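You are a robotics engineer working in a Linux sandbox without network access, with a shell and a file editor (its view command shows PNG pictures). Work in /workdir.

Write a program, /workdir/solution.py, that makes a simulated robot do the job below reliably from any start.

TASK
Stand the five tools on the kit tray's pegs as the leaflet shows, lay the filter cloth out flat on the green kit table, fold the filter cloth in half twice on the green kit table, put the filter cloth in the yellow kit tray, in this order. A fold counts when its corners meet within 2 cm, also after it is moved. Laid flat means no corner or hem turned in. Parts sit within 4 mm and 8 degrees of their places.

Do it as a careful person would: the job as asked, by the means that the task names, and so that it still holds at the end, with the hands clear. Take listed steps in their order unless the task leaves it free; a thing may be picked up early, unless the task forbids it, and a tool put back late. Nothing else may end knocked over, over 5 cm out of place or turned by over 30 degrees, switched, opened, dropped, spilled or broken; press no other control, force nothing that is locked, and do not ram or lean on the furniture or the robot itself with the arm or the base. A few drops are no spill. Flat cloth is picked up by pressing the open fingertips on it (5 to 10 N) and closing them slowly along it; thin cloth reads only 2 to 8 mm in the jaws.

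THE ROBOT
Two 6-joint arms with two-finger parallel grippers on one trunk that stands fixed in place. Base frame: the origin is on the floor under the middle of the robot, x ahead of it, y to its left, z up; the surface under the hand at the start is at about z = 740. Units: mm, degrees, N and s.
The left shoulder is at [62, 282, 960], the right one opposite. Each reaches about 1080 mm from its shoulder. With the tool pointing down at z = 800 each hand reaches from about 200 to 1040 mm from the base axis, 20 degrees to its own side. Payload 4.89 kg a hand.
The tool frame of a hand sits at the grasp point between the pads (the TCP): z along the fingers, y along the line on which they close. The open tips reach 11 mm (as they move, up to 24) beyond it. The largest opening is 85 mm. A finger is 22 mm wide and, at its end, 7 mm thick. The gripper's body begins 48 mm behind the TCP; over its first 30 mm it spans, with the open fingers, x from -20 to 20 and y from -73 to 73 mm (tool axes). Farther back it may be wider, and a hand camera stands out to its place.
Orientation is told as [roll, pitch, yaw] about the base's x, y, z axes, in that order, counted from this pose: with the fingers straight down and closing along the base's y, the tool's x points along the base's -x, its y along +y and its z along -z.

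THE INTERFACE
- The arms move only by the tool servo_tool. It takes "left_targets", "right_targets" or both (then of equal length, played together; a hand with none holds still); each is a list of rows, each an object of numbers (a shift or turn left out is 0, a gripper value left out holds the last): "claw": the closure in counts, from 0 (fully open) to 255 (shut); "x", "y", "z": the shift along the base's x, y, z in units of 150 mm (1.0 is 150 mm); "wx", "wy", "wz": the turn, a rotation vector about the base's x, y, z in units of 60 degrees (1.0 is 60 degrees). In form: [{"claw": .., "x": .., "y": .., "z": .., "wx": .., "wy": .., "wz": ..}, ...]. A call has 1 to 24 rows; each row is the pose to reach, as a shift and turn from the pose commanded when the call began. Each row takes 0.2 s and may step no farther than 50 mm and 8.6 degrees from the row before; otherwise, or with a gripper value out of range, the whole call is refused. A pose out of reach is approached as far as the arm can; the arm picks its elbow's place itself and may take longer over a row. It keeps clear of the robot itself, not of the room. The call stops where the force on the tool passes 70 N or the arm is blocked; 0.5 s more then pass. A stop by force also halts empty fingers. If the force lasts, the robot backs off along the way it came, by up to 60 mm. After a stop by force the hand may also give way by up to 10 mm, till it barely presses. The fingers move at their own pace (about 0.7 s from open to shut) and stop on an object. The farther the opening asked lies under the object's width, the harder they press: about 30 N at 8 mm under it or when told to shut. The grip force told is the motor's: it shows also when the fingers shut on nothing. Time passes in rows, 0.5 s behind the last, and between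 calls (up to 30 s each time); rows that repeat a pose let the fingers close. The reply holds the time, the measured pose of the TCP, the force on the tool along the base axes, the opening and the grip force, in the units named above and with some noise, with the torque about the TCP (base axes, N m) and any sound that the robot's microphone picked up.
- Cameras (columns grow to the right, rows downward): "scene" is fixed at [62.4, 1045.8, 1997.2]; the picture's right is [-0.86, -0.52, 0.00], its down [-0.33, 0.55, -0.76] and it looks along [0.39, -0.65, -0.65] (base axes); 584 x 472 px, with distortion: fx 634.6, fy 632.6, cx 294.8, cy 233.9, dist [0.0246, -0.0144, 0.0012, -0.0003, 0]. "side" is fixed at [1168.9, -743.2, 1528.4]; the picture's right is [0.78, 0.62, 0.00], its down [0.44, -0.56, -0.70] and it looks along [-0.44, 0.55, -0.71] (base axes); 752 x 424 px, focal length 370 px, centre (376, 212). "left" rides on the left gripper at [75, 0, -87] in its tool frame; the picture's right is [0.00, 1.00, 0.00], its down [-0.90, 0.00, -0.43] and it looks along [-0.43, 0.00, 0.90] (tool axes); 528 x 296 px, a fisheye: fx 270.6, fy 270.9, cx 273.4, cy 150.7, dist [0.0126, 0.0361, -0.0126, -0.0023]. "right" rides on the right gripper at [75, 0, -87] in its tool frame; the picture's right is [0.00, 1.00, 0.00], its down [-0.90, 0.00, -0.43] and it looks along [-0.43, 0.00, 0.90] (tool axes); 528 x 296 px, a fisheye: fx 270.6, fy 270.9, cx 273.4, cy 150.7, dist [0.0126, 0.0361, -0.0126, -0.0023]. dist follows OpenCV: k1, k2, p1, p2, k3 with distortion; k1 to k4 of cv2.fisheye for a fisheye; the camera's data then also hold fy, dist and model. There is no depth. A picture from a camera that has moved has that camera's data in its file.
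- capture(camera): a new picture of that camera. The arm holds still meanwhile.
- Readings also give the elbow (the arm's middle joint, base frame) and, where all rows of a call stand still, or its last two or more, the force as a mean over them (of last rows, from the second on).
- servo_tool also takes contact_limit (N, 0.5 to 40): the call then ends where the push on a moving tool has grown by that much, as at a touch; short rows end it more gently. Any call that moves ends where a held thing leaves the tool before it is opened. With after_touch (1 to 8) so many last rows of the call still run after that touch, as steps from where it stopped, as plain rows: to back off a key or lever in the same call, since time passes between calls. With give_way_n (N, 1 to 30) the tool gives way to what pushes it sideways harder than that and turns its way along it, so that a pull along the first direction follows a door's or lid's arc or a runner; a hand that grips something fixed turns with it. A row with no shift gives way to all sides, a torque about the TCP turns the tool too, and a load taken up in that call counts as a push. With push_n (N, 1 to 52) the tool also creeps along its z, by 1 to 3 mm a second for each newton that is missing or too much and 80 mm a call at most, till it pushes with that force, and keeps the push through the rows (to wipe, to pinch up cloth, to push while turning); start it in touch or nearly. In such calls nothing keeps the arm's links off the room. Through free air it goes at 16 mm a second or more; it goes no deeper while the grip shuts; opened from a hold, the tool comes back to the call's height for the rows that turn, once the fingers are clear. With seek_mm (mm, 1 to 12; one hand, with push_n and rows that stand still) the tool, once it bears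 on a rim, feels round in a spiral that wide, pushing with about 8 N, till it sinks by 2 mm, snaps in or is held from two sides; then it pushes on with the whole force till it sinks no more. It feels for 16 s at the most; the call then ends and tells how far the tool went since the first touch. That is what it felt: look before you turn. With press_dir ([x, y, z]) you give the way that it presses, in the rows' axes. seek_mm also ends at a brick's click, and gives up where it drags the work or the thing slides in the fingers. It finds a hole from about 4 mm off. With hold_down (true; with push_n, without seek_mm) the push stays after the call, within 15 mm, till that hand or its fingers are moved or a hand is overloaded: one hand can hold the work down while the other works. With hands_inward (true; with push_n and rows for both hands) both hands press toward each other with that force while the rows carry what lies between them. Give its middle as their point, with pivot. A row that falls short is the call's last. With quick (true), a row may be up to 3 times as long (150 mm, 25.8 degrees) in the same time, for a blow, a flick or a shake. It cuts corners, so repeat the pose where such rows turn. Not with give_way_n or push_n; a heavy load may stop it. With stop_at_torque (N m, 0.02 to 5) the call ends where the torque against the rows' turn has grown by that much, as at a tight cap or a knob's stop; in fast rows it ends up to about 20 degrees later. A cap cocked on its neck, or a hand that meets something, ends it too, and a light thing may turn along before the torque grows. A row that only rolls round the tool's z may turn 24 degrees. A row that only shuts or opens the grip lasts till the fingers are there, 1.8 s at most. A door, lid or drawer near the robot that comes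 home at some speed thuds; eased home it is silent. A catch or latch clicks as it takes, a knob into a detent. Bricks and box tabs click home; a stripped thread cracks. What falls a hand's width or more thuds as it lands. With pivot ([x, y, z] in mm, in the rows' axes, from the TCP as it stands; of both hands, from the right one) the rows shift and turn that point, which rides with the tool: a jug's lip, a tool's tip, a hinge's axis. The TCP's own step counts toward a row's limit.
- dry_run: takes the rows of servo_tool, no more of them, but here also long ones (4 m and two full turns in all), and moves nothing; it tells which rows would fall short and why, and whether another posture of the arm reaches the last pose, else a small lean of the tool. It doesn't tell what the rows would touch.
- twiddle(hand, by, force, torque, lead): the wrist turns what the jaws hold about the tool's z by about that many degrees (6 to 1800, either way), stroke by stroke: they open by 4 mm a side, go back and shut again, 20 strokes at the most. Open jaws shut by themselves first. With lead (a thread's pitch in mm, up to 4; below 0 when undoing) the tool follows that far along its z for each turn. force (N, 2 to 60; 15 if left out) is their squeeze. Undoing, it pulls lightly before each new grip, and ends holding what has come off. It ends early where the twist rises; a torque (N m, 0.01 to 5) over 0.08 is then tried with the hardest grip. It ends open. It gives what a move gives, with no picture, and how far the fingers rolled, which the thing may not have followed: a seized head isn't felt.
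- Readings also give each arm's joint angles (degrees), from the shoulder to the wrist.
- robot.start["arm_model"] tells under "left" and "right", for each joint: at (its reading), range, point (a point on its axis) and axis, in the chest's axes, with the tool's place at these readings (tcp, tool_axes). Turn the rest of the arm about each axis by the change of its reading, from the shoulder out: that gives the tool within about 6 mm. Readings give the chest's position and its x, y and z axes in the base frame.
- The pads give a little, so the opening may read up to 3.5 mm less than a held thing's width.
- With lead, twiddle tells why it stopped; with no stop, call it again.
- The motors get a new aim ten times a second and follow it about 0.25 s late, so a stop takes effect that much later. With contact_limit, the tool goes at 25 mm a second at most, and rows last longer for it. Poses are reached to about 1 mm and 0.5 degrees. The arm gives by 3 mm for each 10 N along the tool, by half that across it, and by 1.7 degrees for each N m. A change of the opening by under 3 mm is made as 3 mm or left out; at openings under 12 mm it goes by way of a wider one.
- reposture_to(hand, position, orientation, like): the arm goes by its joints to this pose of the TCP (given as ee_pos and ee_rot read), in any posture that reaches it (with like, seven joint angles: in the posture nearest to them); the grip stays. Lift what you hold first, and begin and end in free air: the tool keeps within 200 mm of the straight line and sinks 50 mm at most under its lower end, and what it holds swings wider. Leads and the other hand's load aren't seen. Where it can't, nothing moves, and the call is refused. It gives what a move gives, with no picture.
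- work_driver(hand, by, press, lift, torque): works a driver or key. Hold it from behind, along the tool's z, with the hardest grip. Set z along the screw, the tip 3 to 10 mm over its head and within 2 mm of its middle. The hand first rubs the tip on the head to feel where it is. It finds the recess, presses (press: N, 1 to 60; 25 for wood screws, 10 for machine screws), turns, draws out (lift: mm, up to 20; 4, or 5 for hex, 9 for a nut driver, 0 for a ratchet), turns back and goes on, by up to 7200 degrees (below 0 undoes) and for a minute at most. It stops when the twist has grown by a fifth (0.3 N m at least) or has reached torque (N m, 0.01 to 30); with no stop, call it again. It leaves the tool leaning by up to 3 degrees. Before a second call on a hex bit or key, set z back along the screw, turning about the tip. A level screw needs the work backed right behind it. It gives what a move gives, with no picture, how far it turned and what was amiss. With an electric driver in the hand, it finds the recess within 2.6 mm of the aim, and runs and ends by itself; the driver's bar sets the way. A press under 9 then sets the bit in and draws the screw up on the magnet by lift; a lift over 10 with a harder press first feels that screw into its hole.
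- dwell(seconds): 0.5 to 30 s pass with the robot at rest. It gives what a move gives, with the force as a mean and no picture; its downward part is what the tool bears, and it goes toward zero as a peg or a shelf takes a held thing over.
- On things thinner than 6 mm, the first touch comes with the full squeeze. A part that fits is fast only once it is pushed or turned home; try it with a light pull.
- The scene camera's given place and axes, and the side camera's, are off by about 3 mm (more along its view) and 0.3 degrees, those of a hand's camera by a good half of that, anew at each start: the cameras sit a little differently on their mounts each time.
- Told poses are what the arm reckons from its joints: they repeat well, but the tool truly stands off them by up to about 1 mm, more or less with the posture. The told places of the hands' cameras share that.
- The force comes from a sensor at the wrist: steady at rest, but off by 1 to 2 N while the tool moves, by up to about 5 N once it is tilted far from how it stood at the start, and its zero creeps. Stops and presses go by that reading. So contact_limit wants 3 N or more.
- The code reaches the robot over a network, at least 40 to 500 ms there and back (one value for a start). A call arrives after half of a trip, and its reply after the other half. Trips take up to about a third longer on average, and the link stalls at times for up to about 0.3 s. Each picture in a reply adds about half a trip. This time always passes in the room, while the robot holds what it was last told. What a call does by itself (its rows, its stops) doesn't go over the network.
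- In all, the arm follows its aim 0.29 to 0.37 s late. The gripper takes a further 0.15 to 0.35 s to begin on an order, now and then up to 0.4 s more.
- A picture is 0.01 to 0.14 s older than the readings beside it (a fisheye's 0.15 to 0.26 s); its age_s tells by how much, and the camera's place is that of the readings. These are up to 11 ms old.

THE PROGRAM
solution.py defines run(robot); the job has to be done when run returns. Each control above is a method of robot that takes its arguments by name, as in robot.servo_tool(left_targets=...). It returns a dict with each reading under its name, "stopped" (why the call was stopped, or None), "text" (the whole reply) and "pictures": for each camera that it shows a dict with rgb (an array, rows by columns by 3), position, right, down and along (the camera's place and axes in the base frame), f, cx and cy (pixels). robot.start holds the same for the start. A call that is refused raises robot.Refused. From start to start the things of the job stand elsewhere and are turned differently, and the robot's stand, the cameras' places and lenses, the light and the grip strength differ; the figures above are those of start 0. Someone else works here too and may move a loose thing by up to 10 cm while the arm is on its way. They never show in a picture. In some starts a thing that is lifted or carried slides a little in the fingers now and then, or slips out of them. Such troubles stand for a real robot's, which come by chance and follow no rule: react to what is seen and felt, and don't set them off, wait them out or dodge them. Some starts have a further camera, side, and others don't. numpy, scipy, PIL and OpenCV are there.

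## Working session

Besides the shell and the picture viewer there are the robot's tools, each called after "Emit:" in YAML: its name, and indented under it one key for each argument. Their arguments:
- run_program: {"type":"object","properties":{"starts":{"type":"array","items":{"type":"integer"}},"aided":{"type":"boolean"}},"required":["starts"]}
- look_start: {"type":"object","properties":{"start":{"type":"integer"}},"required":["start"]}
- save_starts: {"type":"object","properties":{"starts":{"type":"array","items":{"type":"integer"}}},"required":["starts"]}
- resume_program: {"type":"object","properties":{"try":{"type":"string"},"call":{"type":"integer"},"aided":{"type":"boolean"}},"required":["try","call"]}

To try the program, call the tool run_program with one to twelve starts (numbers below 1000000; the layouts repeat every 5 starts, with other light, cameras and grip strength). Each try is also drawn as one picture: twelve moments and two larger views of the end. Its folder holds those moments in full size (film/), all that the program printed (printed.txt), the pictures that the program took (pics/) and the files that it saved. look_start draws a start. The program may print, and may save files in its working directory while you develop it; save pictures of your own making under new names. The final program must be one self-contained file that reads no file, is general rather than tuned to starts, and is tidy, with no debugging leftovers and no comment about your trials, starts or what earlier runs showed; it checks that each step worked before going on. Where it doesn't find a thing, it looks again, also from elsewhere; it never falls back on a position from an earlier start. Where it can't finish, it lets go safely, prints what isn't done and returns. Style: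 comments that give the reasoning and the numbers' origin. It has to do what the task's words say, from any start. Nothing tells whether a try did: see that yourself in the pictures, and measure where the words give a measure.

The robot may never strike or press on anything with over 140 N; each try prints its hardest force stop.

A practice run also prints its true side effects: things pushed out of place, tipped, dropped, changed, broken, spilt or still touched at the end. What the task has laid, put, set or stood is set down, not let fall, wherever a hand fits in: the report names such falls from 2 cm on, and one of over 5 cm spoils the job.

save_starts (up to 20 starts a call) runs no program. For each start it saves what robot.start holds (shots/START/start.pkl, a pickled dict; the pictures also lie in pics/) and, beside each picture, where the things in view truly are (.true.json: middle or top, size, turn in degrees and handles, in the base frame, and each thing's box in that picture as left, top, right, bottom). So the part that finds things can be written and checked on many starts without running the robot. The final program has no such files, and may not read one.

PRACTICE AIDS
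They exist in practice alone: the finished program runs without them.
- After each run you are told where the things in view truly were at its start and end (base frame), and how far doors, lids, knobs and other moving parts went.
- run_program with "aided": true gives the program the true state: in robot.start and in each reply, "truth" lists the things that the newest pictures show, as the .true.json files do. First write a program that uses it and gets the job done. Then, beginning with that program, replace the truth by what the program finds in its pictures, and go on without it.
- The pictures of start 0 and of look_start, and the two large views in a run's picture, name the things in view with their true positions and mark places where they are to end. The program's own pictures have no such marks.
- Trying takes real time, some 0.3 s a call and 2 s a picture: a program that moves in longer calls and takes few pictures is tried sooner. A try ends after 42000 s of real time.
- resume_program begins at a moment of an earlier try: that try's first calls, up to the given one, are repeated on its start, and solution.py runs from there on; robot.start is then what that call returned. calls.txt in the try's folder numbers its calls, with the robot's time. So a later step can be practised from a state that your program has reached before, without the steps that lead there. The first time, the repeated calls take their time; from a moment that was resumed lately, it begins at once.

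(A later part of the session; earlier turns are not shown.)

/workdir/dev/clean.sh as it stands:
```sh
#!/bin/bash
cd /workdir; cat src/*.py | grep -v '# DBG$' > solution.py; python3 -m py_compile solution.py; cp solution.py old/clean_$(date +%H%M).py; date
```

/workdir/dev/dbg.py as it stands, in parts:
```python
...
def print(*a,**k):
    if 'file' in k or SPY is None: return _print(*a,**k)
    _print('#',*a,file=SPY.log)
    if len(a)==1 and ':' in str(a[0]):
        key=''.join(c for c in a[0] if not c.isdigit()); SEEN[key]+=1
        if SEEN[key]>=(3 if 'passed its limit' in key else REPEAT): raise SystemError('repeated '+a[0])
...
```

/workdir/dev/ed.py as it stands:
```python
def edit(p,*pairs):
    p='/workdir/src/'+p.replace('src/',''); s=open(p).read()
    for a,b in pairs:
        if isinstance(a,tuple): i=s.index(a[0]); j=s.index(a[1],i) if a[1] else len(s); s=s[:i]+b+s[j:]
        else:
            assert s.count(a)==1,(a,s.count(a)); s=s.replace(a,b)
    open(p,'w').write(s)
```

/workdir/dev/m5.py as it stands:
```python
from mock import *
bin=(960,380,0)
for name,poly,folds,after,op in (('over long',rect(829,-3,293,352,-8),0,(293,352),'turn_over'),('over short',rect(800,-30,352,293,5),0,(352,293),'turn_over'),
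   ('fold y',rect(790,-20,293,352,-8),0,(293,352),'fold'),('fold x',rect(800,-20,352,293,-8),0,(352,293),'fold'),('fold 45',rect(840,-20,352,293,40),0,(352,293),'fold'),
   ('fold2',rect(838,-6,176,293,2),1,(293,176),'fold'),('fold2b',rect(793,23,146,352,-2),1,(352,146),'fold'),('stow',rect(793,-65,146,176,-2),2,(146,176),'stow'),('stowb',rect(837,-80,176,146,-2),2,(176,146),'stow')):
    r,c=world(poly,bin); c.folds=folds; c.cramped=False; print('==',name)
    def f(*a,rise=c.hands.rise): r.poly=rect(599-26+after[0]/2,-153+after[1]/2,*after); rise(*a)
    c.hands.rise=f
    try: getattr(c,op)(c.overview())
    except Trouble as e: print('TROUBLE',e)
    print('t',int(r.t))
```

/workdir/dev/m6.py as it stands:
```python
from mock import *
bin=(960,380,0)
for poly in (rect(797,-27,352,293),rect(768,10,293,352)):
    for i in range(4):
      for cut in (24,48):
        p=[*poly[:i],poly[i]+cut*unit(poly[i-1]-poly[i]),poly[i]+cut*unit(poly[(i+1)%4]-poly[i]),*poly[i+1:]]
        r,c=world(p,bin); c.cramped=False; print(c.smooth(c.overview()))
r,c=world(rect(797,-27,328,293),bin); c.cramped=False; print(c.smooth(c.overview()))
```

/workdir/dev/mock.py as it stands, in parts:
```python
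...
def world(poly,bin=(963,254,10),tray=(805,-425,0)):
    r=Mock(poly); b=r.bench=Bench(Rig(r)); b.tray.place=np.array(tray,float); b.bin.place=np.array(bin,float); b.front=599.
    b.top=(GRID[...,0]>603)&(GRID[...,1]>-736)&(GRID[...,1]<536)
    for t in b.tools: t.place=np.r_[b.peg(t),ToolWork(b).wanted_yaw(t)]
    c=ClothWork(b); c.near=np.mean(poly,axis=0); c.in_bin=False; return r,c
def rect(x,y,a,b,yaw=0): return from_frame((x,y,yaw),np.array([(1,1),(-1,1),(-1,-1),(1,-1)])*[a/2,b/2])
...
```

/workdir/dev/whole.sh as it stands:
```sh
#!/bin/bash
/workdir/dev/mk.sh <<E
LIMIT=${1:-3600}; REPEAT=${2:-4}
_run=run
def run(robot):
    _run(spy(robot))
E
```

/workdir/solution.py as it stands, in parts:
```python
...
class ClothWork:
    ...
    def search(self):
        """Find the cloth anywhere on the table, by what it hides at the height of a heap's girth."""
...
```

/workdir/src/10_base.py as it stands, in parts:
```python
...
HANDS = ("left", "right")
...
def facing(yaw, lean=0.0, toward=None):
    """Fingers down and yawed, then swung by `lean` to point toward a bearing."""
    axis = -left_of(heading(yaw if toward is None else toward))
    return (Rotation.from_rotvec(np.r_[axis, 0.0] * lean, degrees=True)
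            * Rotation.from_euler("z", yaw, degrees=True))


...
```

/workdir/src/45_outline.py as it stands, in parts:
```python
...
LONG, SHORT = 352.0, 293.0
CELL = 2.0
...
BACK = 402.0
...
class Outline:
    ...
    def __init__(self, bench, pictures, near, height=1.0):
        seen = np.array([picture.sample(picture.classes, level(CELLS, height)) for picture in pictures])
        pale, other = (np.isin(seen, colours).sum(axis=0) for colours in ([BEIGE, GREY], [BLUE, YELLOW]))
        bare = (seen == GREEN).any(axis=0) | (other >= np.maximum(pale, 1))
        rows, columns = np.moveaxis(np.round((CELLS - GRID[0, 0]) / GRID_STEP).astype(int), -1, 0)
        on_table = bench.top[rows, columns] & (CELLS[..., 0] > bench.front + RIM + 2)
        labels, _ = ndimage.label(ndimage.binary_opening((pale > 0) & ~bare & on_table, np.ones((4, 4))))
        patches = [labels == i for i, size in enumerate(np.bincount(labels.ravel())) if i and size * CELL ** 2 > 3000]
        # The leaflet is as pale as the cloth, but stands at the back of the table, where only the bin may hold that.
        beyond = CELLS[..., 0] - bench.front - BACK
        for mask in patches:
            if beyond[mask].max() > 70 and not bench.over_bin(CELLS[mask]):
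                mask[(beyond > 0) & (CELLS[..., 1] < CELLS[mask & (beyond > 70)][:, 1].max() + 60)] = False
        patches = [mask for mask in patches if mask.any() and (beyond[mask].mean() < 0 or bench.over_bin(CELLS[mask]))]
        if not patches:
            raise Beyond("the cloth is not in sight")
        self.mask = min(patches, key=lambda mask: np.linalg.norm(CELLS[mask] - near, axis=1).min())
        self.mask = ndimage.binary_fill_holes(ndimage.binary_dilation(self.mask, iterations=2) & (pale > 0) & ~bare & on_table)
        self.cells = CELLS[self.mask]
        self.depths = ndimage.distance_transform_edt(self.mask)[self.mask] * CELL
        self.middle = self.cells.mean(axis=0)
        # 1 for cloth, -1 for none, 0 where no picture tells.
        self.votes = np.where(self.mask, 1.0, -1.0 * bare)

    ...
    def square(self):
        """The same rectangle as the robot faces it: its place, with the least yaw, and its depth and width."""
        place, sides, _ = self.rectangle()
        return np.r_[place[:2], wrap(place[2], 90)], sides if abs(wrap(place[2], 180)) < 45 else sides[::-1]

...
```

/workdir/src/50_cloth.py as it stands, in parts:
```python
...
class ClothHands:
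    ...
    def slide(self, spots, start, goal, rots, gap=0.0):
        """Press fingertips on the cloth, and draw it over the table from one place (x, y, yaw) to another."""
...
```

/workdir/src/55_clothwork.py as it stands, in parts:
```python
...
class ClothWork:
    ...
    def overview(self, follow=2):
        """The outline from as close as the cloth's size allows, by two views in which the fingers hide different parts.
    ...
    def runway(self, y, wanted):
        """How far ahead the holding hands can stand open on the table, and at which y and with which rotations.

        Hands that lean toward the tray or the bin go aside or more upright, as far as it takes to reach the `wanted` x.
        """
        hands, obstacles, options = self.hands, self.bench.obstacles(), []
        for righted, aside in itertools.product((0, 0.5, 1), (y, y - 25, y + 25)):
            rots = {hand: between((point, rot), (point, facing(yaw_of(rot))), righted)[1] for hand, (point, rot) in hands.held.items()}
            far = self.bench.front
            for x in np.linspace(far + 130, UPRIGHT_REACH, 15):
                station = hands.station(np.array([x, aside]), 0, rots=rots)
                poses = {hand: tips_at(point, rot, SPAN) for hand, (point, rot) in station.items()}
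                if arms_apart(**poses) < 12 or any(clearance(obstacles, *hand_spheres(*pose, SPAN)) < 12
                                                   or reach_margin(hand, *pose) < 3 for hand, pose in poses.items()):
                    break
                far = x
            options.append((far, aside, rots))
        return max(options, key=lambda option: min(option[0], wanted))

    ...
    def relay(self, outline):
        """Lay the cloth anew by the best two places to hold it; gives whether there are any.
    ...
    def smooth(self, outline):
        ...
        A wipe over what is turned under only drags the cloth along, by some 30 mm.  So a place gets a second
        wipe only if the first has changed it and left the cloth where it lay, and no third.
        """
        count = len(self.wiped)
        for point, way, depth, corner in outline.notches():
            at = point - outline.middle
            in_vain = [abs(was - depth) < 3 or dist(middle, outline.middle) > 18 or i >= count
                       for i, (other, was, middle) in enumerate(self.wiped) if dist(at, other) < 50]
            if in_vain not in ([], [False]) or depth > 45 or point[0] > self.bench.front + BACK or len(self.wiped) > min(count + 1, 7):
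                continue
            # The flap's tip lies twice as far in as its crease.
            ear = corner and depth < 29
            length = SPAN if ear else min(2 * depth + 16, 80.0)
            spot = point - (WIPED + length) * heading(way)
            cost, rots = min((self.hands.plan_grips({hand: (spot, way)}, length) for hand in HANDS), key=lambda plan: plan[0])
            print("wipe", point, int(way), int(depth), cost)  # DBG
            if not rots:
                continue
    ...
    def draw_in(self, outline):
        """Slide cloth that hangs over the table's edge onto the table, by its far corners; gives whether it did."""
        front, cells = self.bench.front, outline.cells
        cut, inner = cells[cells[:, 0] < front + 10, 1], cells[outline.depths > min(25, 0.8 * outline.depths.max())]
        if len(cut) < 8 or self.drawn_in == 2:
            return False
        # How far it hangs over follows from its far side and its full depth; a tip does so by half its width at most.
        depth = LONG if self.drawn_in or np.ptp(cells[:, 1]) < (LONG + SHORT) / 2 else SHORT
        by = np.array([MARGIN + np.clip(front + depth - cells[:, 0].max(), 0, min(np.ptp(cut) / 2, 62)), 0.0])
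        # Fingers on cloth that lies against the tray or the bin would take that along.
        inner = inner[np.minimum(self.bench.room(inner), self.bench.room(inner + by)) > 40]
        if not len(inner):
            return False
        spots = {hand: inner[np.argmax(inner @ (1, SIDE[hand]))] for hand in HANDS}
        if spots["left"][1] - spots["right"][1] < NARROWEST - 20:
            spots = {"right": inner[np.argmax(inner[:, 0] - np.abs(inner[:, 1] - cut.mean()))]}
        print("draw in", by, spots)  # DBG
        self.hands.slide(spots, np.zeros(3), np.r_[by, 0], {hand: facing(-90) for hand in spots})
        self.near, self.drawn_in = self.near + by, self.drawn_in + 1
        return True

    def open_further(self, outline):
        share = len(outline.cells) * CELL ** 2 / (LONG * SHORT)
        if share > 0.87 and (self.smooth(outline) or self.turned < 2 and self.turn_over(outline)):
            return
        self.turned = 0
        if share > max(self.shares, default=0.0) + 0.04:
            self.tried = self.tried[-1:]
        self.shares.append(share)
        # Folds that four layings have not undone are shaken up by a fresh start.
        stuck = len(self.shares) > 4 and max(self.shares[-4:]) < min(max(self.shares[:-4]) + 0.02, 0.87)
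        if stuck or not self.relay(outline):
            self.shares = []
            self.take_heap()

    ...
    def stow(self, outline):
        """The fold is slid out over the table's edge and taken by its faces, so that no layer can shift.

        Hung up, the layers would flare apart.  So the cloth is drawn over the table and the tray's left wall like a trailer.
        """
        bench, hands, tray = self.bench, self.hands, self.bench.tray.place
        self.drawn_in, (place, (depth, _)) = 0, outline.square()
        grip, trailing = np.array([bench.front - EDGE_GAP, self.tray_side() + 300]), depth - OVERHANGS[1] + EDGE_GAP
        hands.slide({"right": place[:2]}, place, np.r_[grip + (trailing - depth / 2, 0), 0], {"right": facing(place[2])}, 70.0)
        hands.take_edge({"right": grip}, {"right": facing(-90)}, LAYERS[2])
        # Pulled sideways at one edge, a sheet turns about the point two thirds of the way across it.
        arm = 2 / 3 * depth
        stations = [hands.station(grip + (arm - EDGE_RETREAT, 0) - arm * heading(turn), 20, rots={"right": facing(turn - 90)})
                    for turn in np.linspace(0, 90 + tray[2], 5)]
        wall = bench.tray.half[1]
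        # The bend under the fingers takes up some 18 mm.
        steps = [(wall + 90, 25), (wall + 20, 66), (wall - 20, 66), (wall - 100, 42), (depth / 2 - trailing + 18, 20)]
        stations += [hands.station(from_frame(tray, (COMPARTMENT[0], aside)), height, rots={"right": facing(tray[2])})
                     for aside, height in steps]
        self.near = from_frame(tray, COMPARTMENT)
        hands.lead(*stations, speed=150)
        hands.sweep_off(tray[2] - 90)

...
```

```bash
cd /workdir/dev; sed -i 's/if arms_apart(\*\*poses) < 12 or any(clearance(obstacles, \*hand_spheres(\*pose, SPAN)) < 12/if arms_apart(**poses) < 4 or any(clearance(obstacles, *hand_spheres(*pose, SPAN)) < 12/; s/^                                                   or reach_margin(hand, \*pose) < 3/                                                  or reach_margin(hand, *pose) < 3/' ../src/55_clothwork.py; cat > /tmp/r2.py <<'E'
from mock import *
for poly in ([(620,-120),(640,120),(900,0)],[(900,-130),(900,110),(650,0)],[(880,-100),(700,-200),(650,100),(800,150)],rect(800,-20,230,260,30),rect(780,-20,200,330,-10),rect(790,-20,330,230,50)):
    r,c=world(poly,(959,385,0),(805,-424.5,0)); c.bench.front=602.5; c.cramped=False
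    print('==',end=' ')
    try: print(c.relay(c.overview()))
    except Trouble as e: print('T',e)
E
python3 - < /tmp/r2.py | grep -v corner | cut -c1-150; python3 m6.py | tail -2; cat c4.sh; ./whole.sh 5400 6
```

```text
== plans (1640, [881, -8], [634, -113], 1, 0, None) (1656, [640, 113], [620, -106], -1, 180, None) (1658, [645, 115], [881, 8], 1, 0, None)
runway 180 882.0 784.25 0.0
True
== plans (1692, [899, 99], [898, -116], 1, 0, None) (1893, [888, 104], [665, 6], -1, 180, None) (1944, [665, -8], [887, -124], -1, 180, None)
runway 180 871.0714285714286 784.0 0.0
True
== plans (662, [648, 102], [698, -190], -1, 180, 293.0) (780, [799, 149], [881, -104], 1, 0, None) (1362, [882, -99], [704, -195], 1, 0, None) (1727, 
runway 180 882.0 843.25 0.0
True
== plans (780, [834, 149], [964, -75], 1, 0, None) (860, [634, 35], [764, -190], -1, 180, None) (967, [964, -75], [764, -190], 1, 0, None) (1059, [835
runway 180 882.0 784.25 0.0
True
== plans (611, [906, 125], [850, -200], 1, 0, None) (680, [709, 159], [652, -165], -1, 180, None) (1049, [709, 159], [907, 125], 1, 0, None) (1064, [8
runway 0 849.2678571428571 784.25 0.0
       arms apart 274 links clear 13 left j2 52 right j2 55 ['press', 'unpinch'] [  9  59  54 114  89 -80] [ -3  56  66 120  58  85]
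True
== plans (629, [983, 31], [772, -219], 1, 0, None) (769, [807, 179], [596, -72], -1, 180, None) (971, [807, 179], [983, 31], 1, 0, None) (1135, [596, 
runway 180 882.0 784.25 0.0
True
wipe [620.   89.2] -179 12 3.573836502189714
True
#!/bin/bash
cat /workdir/runs/$(printf %03d $1)_start$2/log.txt | sed -n '/take_heap/,$p' | grep -E "^#|take_edge.*g[0-9]{1,2}\.[0-9]/[1-9]|PIC.*overview|stopped" | grep -v -E "^# (left|right) corner|stretch<" | awk '/PIC.*overview/{c++; if(c%2) next; printf "[%s p%s] ",$1,$3; next} {print}' | sed -E 's/array//g; s/ F\[[^]]*\]//g; s/^# plans \(([^)]*)\).*/  plan \1/; s/^[0-9]+ t[0-9/]+ take_edge<([a-z_]+)/  grip/; s/ \[[-0-9.,]*\] \[[-0-9,]*\]//g; s/(\.[0-9])[0-9]{4,}/\1/g; s/np.float64//g' | cut -c1-${W:-150}
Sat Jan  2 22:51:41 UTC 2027
```

Emit:
run_program:
  starts: [39]

```text
start 39: the program ran to its end; ended at 911 s after 373 calls; force stops 0; side effects: none; picture: runs/095_start39/film.png
truly, at the start (base frame, mm): crevice tool middle [817.0, 353.0, 807.0], turned -112.0 degrees; blower cone middle [734.0, 161.0, 792.0], turned -83.0 degrees; dusting brush middle [802.0, 238.0, 778.0], turned -73.0 degrees; stepped adaptor middle [644.0, 212.0, 781.0], turned -99.0 degrees; upholstery tool middle [746.0, 78.0, 777.0], turned -112.0 degrees; filter cloth middle [935.0, 259.0, 762.0], its own corners [[880.0, 209.0, 741.0], [946.0, 144.0, 741.0], [991.0, 259.0, 791.0], [870.0, 377.0, 748.0]], 20% lying open; green kit table top [965.0, -100.0, 740.0], turned -90.0 degrees; yellow kit tray top [762.0, -425.0, 744.0], turned -90.0 degrees; kit tray middle [805.0, -425.0, 755.0], turned -90.0 degrees
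truly, at the end (base frame, mm): crevice tool middle [918.0, -326.0, 811.0], turned -91.0 degrees; blower cone middle [918.0, -369.0, 796.0], turned -52.0 degrees; dusting brush middle [917.0, -423.0, 782.0], turned -40.0 degrees; stepped adaptor middle [918.0, -478.0, 785.0], turned -68.0 degrees; upholstery tool middle [917.0, -523.0, 781.0], turned -89.0 degrees; filter cloth middle [762.0, -406.0, 748.0], its own corners [[678.0, -334.0, 749.0], [680.0, -333.0, 746.0], [679.0, -333.0, 748.0], [683.0, -329.0, 748.0]], 26% lying open; green kit table top [965.0, -100.0, 740.0], turned -90.0 degrees; yellow kit tray top [762.0, -425.0, 744.0], turned -90.0 degrees; kit tray middle [805.0, -425.0, 755.0], turned -90.0 degrees
```

```bash
cd /workdir; dev/c4.sh 95 39; grep -E "^# .*:" runs/095_start39/log.txt | head; grep "# offs" runs/095_start39/log.txt
```

```text
# heap bare 0.0
# bin [1070.5  119.9  -13.7] [-111.5  259.1   13.7]
# bin [961. 376.   0.] [-2.  3.  0.]
[149 p32] # folds 0 excess [-164.9 -157.2] fill 1.050 flaws [222, 658, 1448, 1453] [ 732.9 -122.5  104.6] 0
  plan 1916, [646, -47], [694, -238], -1, 180, None
# runway 180 882.0 846.0 0.0
[168 p36] # folds 0 excess [-76.4 -34.4] fill 0.961 flaws [2367, 2182, 93, 89] [728.8 -21.4  78.5] 660
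# draw in [37.  0.] {'left': ([854.,  76.]), 'right': ([ 804., -152.])}
[176 p38] # folds 0 excess [-104.3   -9.6] fill 1.004 flaws [1658, 94, 98, 1589] [767.3 -22.4 170.2] 0
  plan 506, [920, 95], [855, -183], 1, 0, 293.0
# runway 0 882.0 846.0 0.0
[192 p42] # folds 0 excess [-14.7   1.9] fill 0.998 flaws [123, 1562, 99, 179] [757.6 -39.8   7.7] 1391
# draw in [20.  0.] {'left': ([880., 102.]), 'right': ([ 912., -146.])}
[200 p44] # folds 0 excess [1.5 2. ] fill 1.000 flaws [107, 1652, 51, 128] [766.6 -43.5   8.8] 1304
# draw in [20.  0.] {'left': ([898., 102.]), 'right': ([ 934., -144.])}
[208 p46] # folds 0 excess [3.  1.6] fill 1.001 flaws [102, 626, 64, 82] [783.5 -45.    9. ] 459
# wipe [585.2  72.9] 143 24 5.1
[218 p48] # folds 0 excess [0.4 2.5] fill 1.002 flaws [99, 1049, 63, 112] [775.3 -39.6   9.1] 771
# wipe [577.9  78.3] 144 32 5.1
# wipe [601.6 -67.6] -179 8 2.9
[230 p50] # folds 0 excess [-2.2  1.3] fill 1.002 flaws [89, 2507, 91, 129] [757.2 -29.6   9.8] 1809
# wipe [583.8 -59.4] 179 26 3.0
[238 p52] # folds 0 excess [-12.6   1.5] fill 1.002 flaws [102, 2641, 143, 111] [751.  -30.    9.8] 1894
# wipe [ 597.6 -175.5] 178 12 2.8
# wipe [924.4   0.1] 8 8 15.2
[250 p54] # folds 0 excess [-12.3   0.9] fill 1.003 flaws [96, 2247, 155, 164] [752.2 -30.2   8.4] 1857
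# wipe [ 940.2 -154.7] -36 6 6.8
[260 p56] # folds 0 excess [-8.3  1.8] fill 1.000 flaws [96, 2070, 100, 85] [756.8 -35.8   8.8] 1659
# wipe [ 600.7 -178.5] 179 9 2.7
[268 p58] # folds 0 excess [-11.5   1.8] fill 1.000 flaws [99, 1936, 149, 63] [756.  -36.3   8.4] 1603
  plan 785, [903, 136], [943, -154], 1, 0, 293.0
# runway 0 882.0 846.0 0.0
[285 p62] # folds 0 excess [-38.8   2.8] fill 0.999 flaws [151, 226, 87, 101] [760.1 -31.3   1.9] 411
# draw in [54.  0.] {'left': ([878., 100.]), 'right': ([ 894., -148.])}
[293 p64] # folds 0 excess [5.5 2.7] fill 1.000 flaws [97, 135, 57, 104] [788.1 -36.7   3.8] 155
[301 p66] # slid [ 2.1 -2.8 -0.6] 326.5 296.5
  grip L g2.1/20 R g2.1/21
# left far [927.8 138.5] [935.3 138.8] 44 60
# in jaws 9.8 [916.3 120.1]
# right far [ 927.4 -157.2] [ 928.9 -155.2] -45 53
# in jaws 15.8 [ 904.2 -135.8]
[316 p70] # folds 1 excess [7. 2.] fill 0.989 flaws [82, 30, 66, 66] [844.  -7.  90.] 0
[324 p72] # slid [ 0.9  1.  -1. ] 264.2 176.5
  grip L g3.5/5 R g3.1/6
# left far [867.8  23.9] [871.   25.2] 45 66
# in jaws 15.2 [838.5   6.9]
# right far [ 867.  -154.1] [ 868.7 -155.4] -45 46
# in jaws 16.7 [ 835.5 -126.5]
[339 p76] # folds 2 excess [4.  1.5] fill 0.995 flaws [66, 46, 54, 65] [795. -65.  90.] 0
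  grip R g8.8/10
[354 p78] # folds 2 excess [3.9 2.5] fill 1.002 flaws [70, 115, 69, 83] [ 763.3 -408.9  177.2] 0
# offs [[0.0, 0.0, -6.0], [0.2, 1.4, 0.0], [-0.2, 0.9, 0.0], [-0.1, -0.9, 0.0], [0.0, -1.4, 4.9]] [(0.84), (0.89), (0.96), (0.79), (0.72)]
# bin [961. 376.   0.] [ 105.8 -255.1  -12.2]
# bin [1066.8  120.9  -12.2] [0. 0. 0.]
# draw in [37.  0.] {'left': array([854.,  76.]), 'right': array([ 804., -152.])}
# draw in [20.  0.] {'left': array([880., 102.]), 'right': array([ 912., -146.])}
# draw in [20.  0.] {'left': array([898., 102.]), 'right': array([ 934., -144.])}
# draw in [54.  0.] {'left': array([878., 100.]), 'right': array([ 894., -148.])}
# offs [[0.4, 0.0, -4.5], [0.5, 1.5, 0.0], [0.0, 0.9, 0.0], [-0.1, -0.6, 0.0], [-0.4, -1.6, 4.7]] [np.float64(0.83), np.float64(0.87), np.float64(0.96), np.float64(0.77), np.float64(0.7)]
# offs [[0.0, 0.0, -6.0], [0.2, 1.4, 0.0], [-0.2, 0.9, 0.0], [-0.1, -0.9, 0.0], [0.0, -1.4, 4.9]] [np.float64(0.84), np.float64(0.89), np.float64(0.96), np.float64(0.79), np.float64(0.72)]
```

View /workdir/runs/095_start39/film.png

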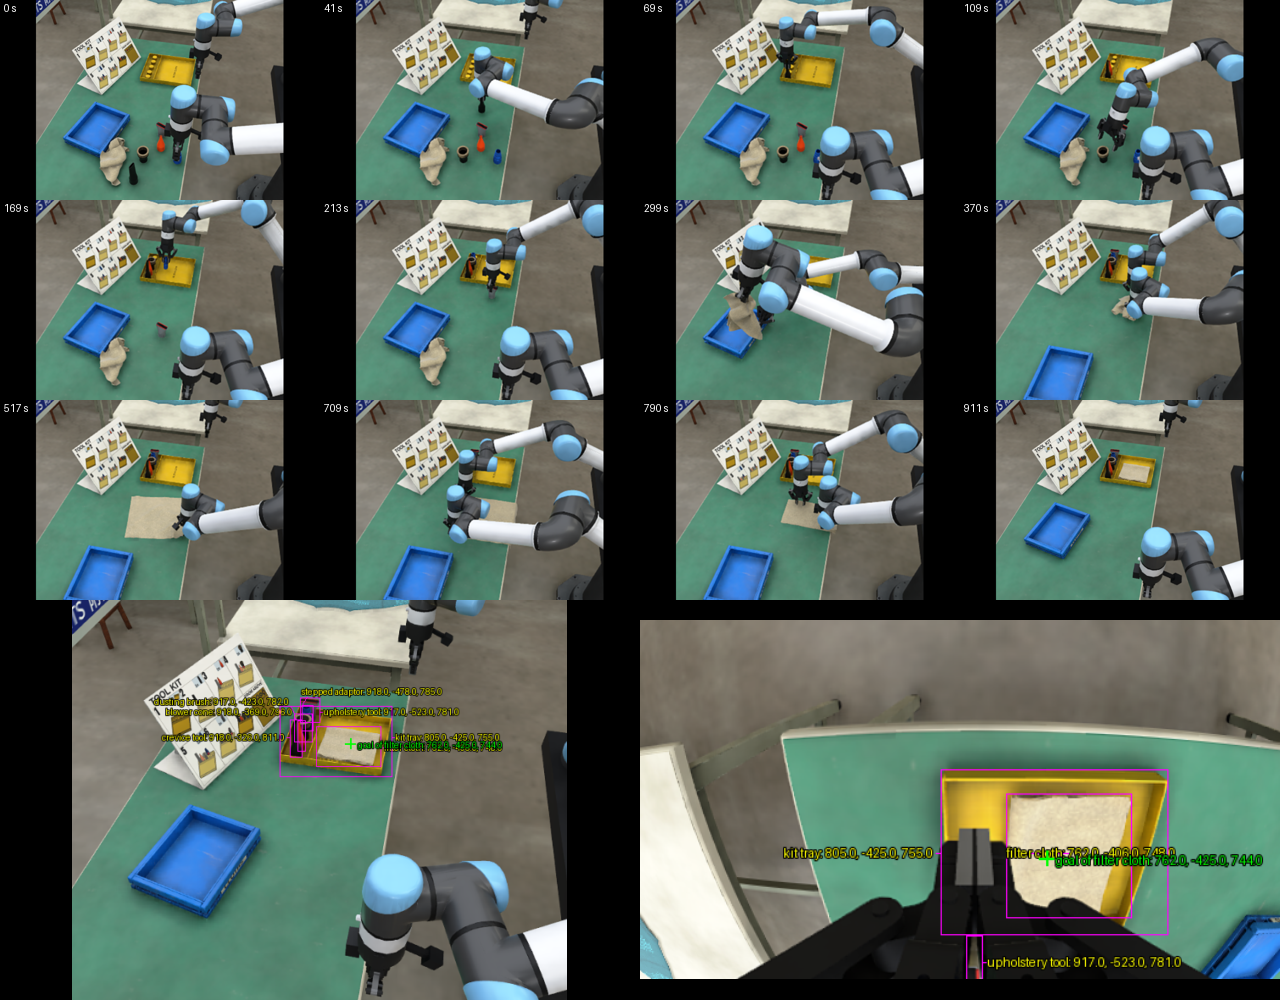

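```bash
cd /workdir; for f in runs/0[6-9]*/log.txt; do l=$(grep "^# folds 2" $f | tail -2 | sed -E 's/flaws \[[^]]*\]//; s/# folds 2 excess//' | tr '\n' '|'); [ -n "$l" ] && echo "$f $l"; done | cut -c1-200; cd dev; cat > /tmp/e2.py <<'E'
from ed import edit
edit('55_clothwork.py',
('''        print("draw in", by, spots)  # DBG
        self.hands.slide(spots, np.zeros(3), np.r_[by, 0], {hand: facing(-90) for hand in spots})
''','''        # Nearly open cloth is also turned square to the edge, about its farthest point.
        pivot, yaw = cells[cells[:, 0].argmax()], outline.square()[0][2]
        turn = -yaw if outline.share > 0.75 and abs(yaw) < 20 else 0.0
        print("draw in", by, turn, spots)  # DBG
        self.hands.slide(spots, np.r_[pivot, 0], np.r_[pivot + by, turn], {hand: facing(-90) for hand in spots})
'''),
('''        share = len(outline.cells) * CELL ** 2 / (LONG * SHORT)
        if share > 0.87 and''','''        if outline.share > 0.87 and'''),
('''        if share > max(self.shares, default=0.0) + 0.04:''','''        if outline.share > max(self.shares, default=0.0) + 0.04:'''),
('''self.shares.append(share)''','''self.shares.append(outline.share)'''),
('''            if in_vain not in ([], [False]) or depth > 45 or point[0] > self.bench.front + BACK or len(self.wiped) > min(count + 1, 7):
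''','''            on_table = 0 < point[0] - self.bench.front < BACK
            if in_vain not in ([], [False]) or depth > 45 or not on_table or len(self.wiped) > min(count + 1, 7):
'''))
edit('45_outline.py',('''        self.middle = self.cells.mean(axis=0)
''','''        self.middle = self.cells.mean(axis=0)
        self.share = len(self.cells) * CELL ** 2 / (LONG * SHORT)
'''))
E
python3 - < /tmp/e2.py; cat > /tmp/r2.py <<'E'
from mock import *
for poly in (rect(757,-40,352,293,8),rect(757,-40,352,293,-15),rect(735,-20,293,352,6),rect(720,-20,300,200,30)):
    r,c=world(poly,(959,385,0),(805,-424.5,0)); c.bench.front=599; c.cramped=False
    print('==',end=' ')
    try: print(c.draw_in(c.overview()), [(r.p[h][0][:2].round(),r.p[h][1].as_euler('xyz',degrees=True).round()) for h in HANDS])
    except Trouble as e: print('T',e)
E
python3 - < /tmp/r2.py | cut -c1-190; python3 m6.py | tail -3
```

```text
runs/066_start22/log.txt  [7.3 5.8] fill 0.890  [842.8 -73.  180.1]| [8.5 6.5] fill 1.003  [ 756.9 -419.8   91.2]|
runs/067_start22/log.txt  [2.8 2.4] fill 0.895  [840.  -69.4 177.5]|
runs/068_start10/log.txt  [3.  2.2] fill 1.003  [856.  -84.   11.7] 0| [5.4 1.1] fill 1.005  [ 759.4 -414.    87.9] 0|
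runs/069_start11/log.txt  [ 2.4 -0.4] fill 1.001  [792.5 -64.1  93.4] 0| [0.  1.5] fill 1.012  [ 763. -423.  180.] 0|
runs/074_start24/log.txt  [4.5 0.8] fill 0.999  [825.3 -78.3   3.5] 29| [4.2 4.6] fill 1.003  [ 763.4 -428.9   92. ] 0|
runs/086_start27/log.txt  [1.7 3.5] fill 1.002  [808.6 -65.9  93.5] 0| [0.1 3.6] fill 1.009  [ 763. -418.   -0.] 0|
runs/087_start18/log.txt  [2.6 2.5] fill 1.001  [800.7 -54.3  81.6] 0| [2.1 4.1] fill 1.002  [ 761.5 -421.9    1.3] 0|
runs/088_start19/log.txt  [ 2.  -0.5] fill 1.004  [792. -64.  90.] 0| [1.5 1.7] fill 1.002  [ 759.7 -421.9  179.1] 0|
runs/088_start28/log.txt  [4.3 8.1] fill 1.001  [822.  -76.4  95.9] 0| [ 4.3 14.3] fill 0.995  [ 761.5 -424.9  178.7] 0|
runs/090_start18/log.txt  [1.5 3.8] fill 1.005  [799.2 -61.2  88.9] 0| [1.2 3.8] fill 1.002  [ 763.8 -409.2  179.1] 0|
runs/091_start16/log.txt  [6.  3.5] fill 1.002  [844. -78.   0.] 0| [5.2 2.8] fill 1.003  [ 760.1 -414.7   91.6] 0|
runs/091_start23/log.txt  [0.7 1.3] fill 1.007  [797.5 -68.5  91.1] 0| [3.3 5.3] fill 1.000  [ 762.2 -416.1  179.1] 0|
runs/092_start29/log.txt  [3.2 2.8] fill 1.002  [857.9 -87.8   9. ] 0| [4.6 3.2] fill 1.001  [ 929.9 -452.4   62. ] 321|
runs/092_start32/log.txt  [1.1 2.1] fill 1.004  [865.6 -66.  172.1] 0| [5.1 4.8] fill 1.001  [ 758.3 -413.    92.2] 0|
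runs/095_start39/log.txt  [4.  1.5] fill 0.995  [795. -65.  90.] 0| [3.9 2.5] fill 1.002  [ 763.3 -408.9  177.2] 0|
== draw in [20.  0.] -7.9893269538879395 {'left': array([890., 100.]), 'right': array([ 922., -140.])}
True [(array([944., 107.]), array([  6.,  -1., -98.])), (array([ 943., -137.]), array([  4.,   2., -98.]))]
== draw in [20.  0.] 14.919136047363281 {'left': array([932.,  38.]), 'right': array([ 872., -196.])}
True [(array([951.,  32.]), array([ 11.,  -9., -76.])), (array([ 958., -212.]), array([  2.,  -0., -75.]))]
== draw in [20.  0.] -5.946505546569824 {'left': array([838., 140.]), 'right': array([ 870., -158.])}
True [(array([891., 145.]), array([  0.,   0., -96.])), (array([ 892., -155.]), array([  0.,   0., -96.]))]
== draw in [71.2  0. ] 0.0 {'right': array([864., -24.])}
True [(array([580., 460.]), array([0., 0., 0.])), (array([931., -26.]), array([ 11.,   5., -90.]))]
wipe [972.   89.2] -1 12 24.031812244546863
wipe [620.   89.2] -179 12 3.573836502189714
True
```

```bash
cd /workdir/dev; sed -i 's/takes up some 18 mm/takes up some 10 mm/; s/trailing + 18, 20/trailing + 10, 20/' ../src/55_clothwork.py; python3 m5.py 2>&1 | grep -v -E "^(left|right) far|in jaws|^slid" | tail -12 | cut -c1-160; ./whole.sh 5400 6
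```

```text
== fold x
t 45
== fold 45
t 47
== fold2
t 48
== fold2b
t 48
== stow
t 39
== stowb
t 39
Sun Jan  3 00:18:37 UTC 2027
```

Emit:
run_program:
  starts: [33]

```text
start 33: the program ran to its end; ended at 689 s after 305 calls; force stops 0; side effects: none; picture: runs/096_start33/film.png
truly, at the start (base frame, mm): crevice tool middle [823.0, 356.0, 807.0], turned -56.0 degrees; blower cone middle [661.0, 290.0, 792.0], turned -73.0 degrees; dusting brush middle [762.0, 231.0, 778.0], turned -73.0 degrees; stepped adaptor middle [751.0, 127.0, 781.0], turned -116.0 degrees; upholstery tool middle [701.0, 38.0, 777.0], turned -79.0 degrees; filter cloth middle [937.0, 258.0, 779.0], its own corners [[881.0, 214.0, 749.0], [935.0, 151.0, 763.0], [999.0, 293.0, 800.0], [906.0, 338.0, 741.0]], 19% lying open; green kit table top [965.0, -100.0, 740.0], turned -90.0 degrees; yellow kit tray top [762.0, -425.0, 744.0], turned -90.0 degrees; cloth bin middle [932.0, 172.0, 762.0], turned -89.0 degrees
truly, at the end (base frame, mm): crevice tool middle [918.0, -324.0, 811.0], turned -89.0 degrees; blower cone middle [918.0, -368.0, 796.0], turned -33.0 degrees; dusting brush middle [918.0, -423.0, 782.0], turned 4.0 degrees; stepped adaptor middle [918.0, -477.0, 785.0], turned -36.0 degrees; upholstery tool middle [918.0, -522.0, 781.0], turned -90.0 degrees; filter cloth middle [757.0, -418.0, 748.0], its own corners [[683.0, -338.0, 745.0], [688.0, -334.0, 746.0], [679.0, -336.0, 748.0], [679.0, -339.0, 751.0]], 26% lying open; green kit table top [965.0, -100.0, 740.0], turned -90.0 degrees; yellow kit tray top [762.0, -424.0, 744.0], turned -90.0 degrees; kit tray middle [805.0, -424.0, 755.0], turned -90.0 degrees
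```

```bash
cd /workdir; dev/c4.sh 96 33; grep -E "^# [a-z ]*: " runs/096_start33/log.txt | head; cp -r src old/src_096
```

```text
# heap bare 0.0
# bin [930.9 171.8  -0. ] [ 28.1 207.2   0. ]
# bin [959. 379.   0.] [0. 0. 0.]
[166 p40] # folds 0 excess [-120.5 -128.9] fill 0.950 flaws [1011, 4951, 632, 1590] [730.2 -91.1  71.4] 0
  plan 1802, [841, -29], [769, -224], 1, 0, None
# runway 180 882.0 846.5 0.0
[185 p44] # folds 0 excess [-27.4 -78. ] fill 0.950 flaws [11118, 1271, 867, 486] [726.2 -65.  140.6] 1387
  plan 1434, [654, 117], [925, -91], 1, 0, 352.0
# runway 0 882.0 787.75 0.0
[202 p48] # folds 0 excess [  2.4 -55.5] fill 1.015 flaws [70, 83, 974, 100] [794.9  -2.5  82.4] 0
  plan 480, [705, 191], [653, -161], -1, 180, 352.0
# runway 180 882.0 787.75 0.0
[218 p52] # folds 0 excess [ 2.4 -1.6] fill 1.001 flaws [1234, 65, 77, 159] [742.1 -12.5  97.2] 1148
# draw in [20.  0.] -7.2 {'left': ([842., 148.]), 'right': ([ 880., -150.])}
[225 p54] # folds 0 excess [ 4. -1.] fill 1.005 flaws [106, 34, 58, 118] [781.   5.  90.] 0
[233 p56] # slid [ 1.8 -1.4  0. ] 268.0 356.0
  grip L g2.0/13 R g1.5/36
# left far [869. 203.] [873. 203.] 45 58
# in jaws 13.75 [850.2 184. ]
# right far [ 869. -153.] [ 875. -151.] -45 50
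# in jaws 11.75 [ 854.2 -132. ]
[248 p60] # folds 1 excess [4.4 0.1] fill 1.002 flaws [97, 87, 59, 48] [800.5  24.9  89.9] 0
[256 p62] # slid [1.2 1.3 0. ] 326.0 144.0
  grip L g2.7/37 R g2.4/37
# left far [927.   -3.7] [931.    0.8] 45 109
# in jaws 14.25 [899.8 -18.2]
# right far [ 927.  -150.3] [ 931. -149.] -45 111
# in jaws 14.25 [ 899.8 -121. ]
[271 p66] # folds 2 excess [0.6 3.3] fill 1.006 flaws [63, 152, 97, 78] [860.9 -61.8 171.3] 0
  grip R g4.4/28
[286 p68] # folds 2 excess [5.1 3.6] fill 1.001 flaws [67, 73, 58, 111] [ 758.2 -420.2   93.7] 0
# offs [[0.5, 0.0, -3.8], [0.0, 1.2, 0.0], [-0.2, 0.0, 0.0], [-0.5, -1.0, 0.0], [0.0, -2.0, 5.6]] [(0.83), (0.9), (0.87), (0.73), (0.76)]
# bin [959. 376.   0.] [ -28.1 -204.2   -0. ]
# bin [930.9 171.8  -0. ] [0. 0. 0.]
# stepped adaptor: the stepped adaptor has left the right hand
```

```bash
cd /workdir; dev/clean.sh; cat > dev/lint.py <<'E'
import ast,re,collections
s=open('/workdir/solution.py').read(); t=ast.parse(s)
loads=collections.Counter()
for n in ast.walk(t):
    if isinstance(n,ast.Name) and isinstance(n.ctx,ast.Load): loads[n.id]+=1
    if isinstance(n,ast.Attribute) and isinstance(n.ctx,ast.Load): loads[n.attr]+=1
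for n in ast.walk(t):
    if isinstance(n,(ast.FunctionDef,ast.ClassDef)) and not loads[n.name] and n.name not in('run','__init__'): print('unused def',n.name)
    if isinstance(n,ast.Attribute) and isinstance(n.ctx,ast.Store) and not loads[n.attr]: print('unused attr',n.attr)
    if isinstance(n,(ast.Import,ast.ImportFrom)):
        for a in n.names:
            if not loads[a.asname or a.name]: print('unused import',a.name)
    if isinstance(n,ast.FunctionDef):
        L={m.id for m in ast.walk(n) if isinstance(m,ast.Name) and isinstance(m.ctx,ast.Load)}
        S={m.id for m in ast.walk(n) if isinstance(m,ast.Name) and isinstance(m.ctx,ast.Store)}|{a.arg for a in n.args.args}
        for v in S-L-{'_','self'}: print('unused local',n.name,v)
for n in t.body:
    if isinstance(n,ast.Assign):
        for m in ast.walk(n.targets[0]):
            if isinstance(m,ast.Name) and not loads[m.id]: print('unused const',m.id)
for i,l in enumerate(s.split('\n'),1):
    if len(l)>125: print(i,len(l),l.strip())
    if re.search(r'#.*\b(trial|start \d|runs?\b|earlier|debug|TODO)',l) or l!=l.rstrip(): print('C',i,l)
E
python3 dev/lint.py
```

```text
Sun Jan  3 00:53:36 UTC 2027
unused local smooth cost
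259 127 for share in np.linspace(1, 0, 1 + int(max(dist(a[0], b[0]) for a, b in zip(first, second)) / 35), endpoint=False):
639 128 return np.min([box_distance(place, half, np.asarray(points)) for place, half, _ in boxes + self.obstacles(but)], axis=0)
911 131 return reaching("left", above(place[:2] - (depth - BIN_RIM / 2) * heading(yaw), box.height + height), facing(yaw - 90))
984 128 return spots[np.argmax(np.minimum(self.bench.room(spots, but=tool), 120) - 0.05 * np.linalg.norm(spots - near, axis=1))]
1221 127 and clearance(obstacles, pos + rot.apply(load), 20.0) > 5 for pos, rot in poses_along([way[1], *way[2:]])):
1374 127 self.mask = ndimage.binary_fill_holes(ndimage.binary_dilation(self.mask, iterations=2) & (pale > 0) & ~bare & on_table)
1456 128 """Where nearly open cloth falls short of its full size: the points, the ways out, the depths, and which are corners."""
1535 127 options[-1].append((cost, rot, [(at + turned.apply(pos - middle), turned * rot) for at, turned in stages]))
1542 132 """Play up to 20 rows while the fingertips bear on the cloth.  They first stand still, as a press may creep in at 3 mm/s."""
1543 127 return self.rig.play({hand: poses[:1] * 4 + poses for hand, poses in rows.items()}, push_n=force, press_dir=[0, 0, -1])
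1561 131 stopped = not down and self.rig.follow({hand: [pose(hand, 45, SPAN), pose(hand, HOVER, SPAN)] for hand in spots}, gap=SPAN)
1588 126 ways = {hand: [(above(spot - (75, 0), 130), rots[hand]), pose(hand, 50, SCOOP[0][1])] for hand, spot in spots.items()}
1621 127 """The cloth may be caught on a wall.  Its pull then tells where, and it is drawn off upward from outside that wall."""
1758 140 points = [above(start[:2] + share * by, HOVER) + turned.apply([*(spot - start[:2]), 0]) for share, turned in zip(shares, turns)]
1967 135 rots = {hand: between((point, rot), (point, facing(yaw_of(rot))), righted)[1] for hand, (point, rot) in hands.held.items()}
2059 126 cost, rots = min((self.hands.plan_grips({hand: (spot, way)}, length) for hand in HANDS), key=lambda plan: plan[0])
2115 130 `ends` tell how far that side reaches to the left and right, if it isn't whole.  Gives the cloth's place, depth and width.
2127 131 spots = {hand: (-SIDE[hand] * depth / 4 if self.folds else 40 - depth / 2, ends[hand] - SIDE[hand] * 25) for hand in HANDS}
2131 143 hands.slide({hand: from_frame(place, spots[hand]) for hand in HANDS}, place, np.r_[self.near - (2, 0), 0], rots, 30.0 * self.folds)
2145 126 return self.hands.station(np.asarray(spot), height, rots={hand: facing(0, lean) * rot for hand, rot in APART.items()})
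2186 126 corner = self.far_corner(hand, point[:2] + inset + (depth / 2 - EDGE_RETREAT) * ahead, place[2] + 45 * SIDE[hand])
2203 127 hands.slide({"right": place[:2]}, place, np.r_[grip + (trailing - depth / 2, 0), 0], {"right": facing(place[2])}, 70.0)
2207 126 stations = [hands.station(grip + (arm - EDGE_RETREAT, 0) - arm * heading(turn), 20, rots={"right": facing(turn - 90)})
2235 128 rig.move(keeper, *reaching(keeper, above(self.near, 90), facing(outward(keeper, self.near))), contact_limit=TUG)
```

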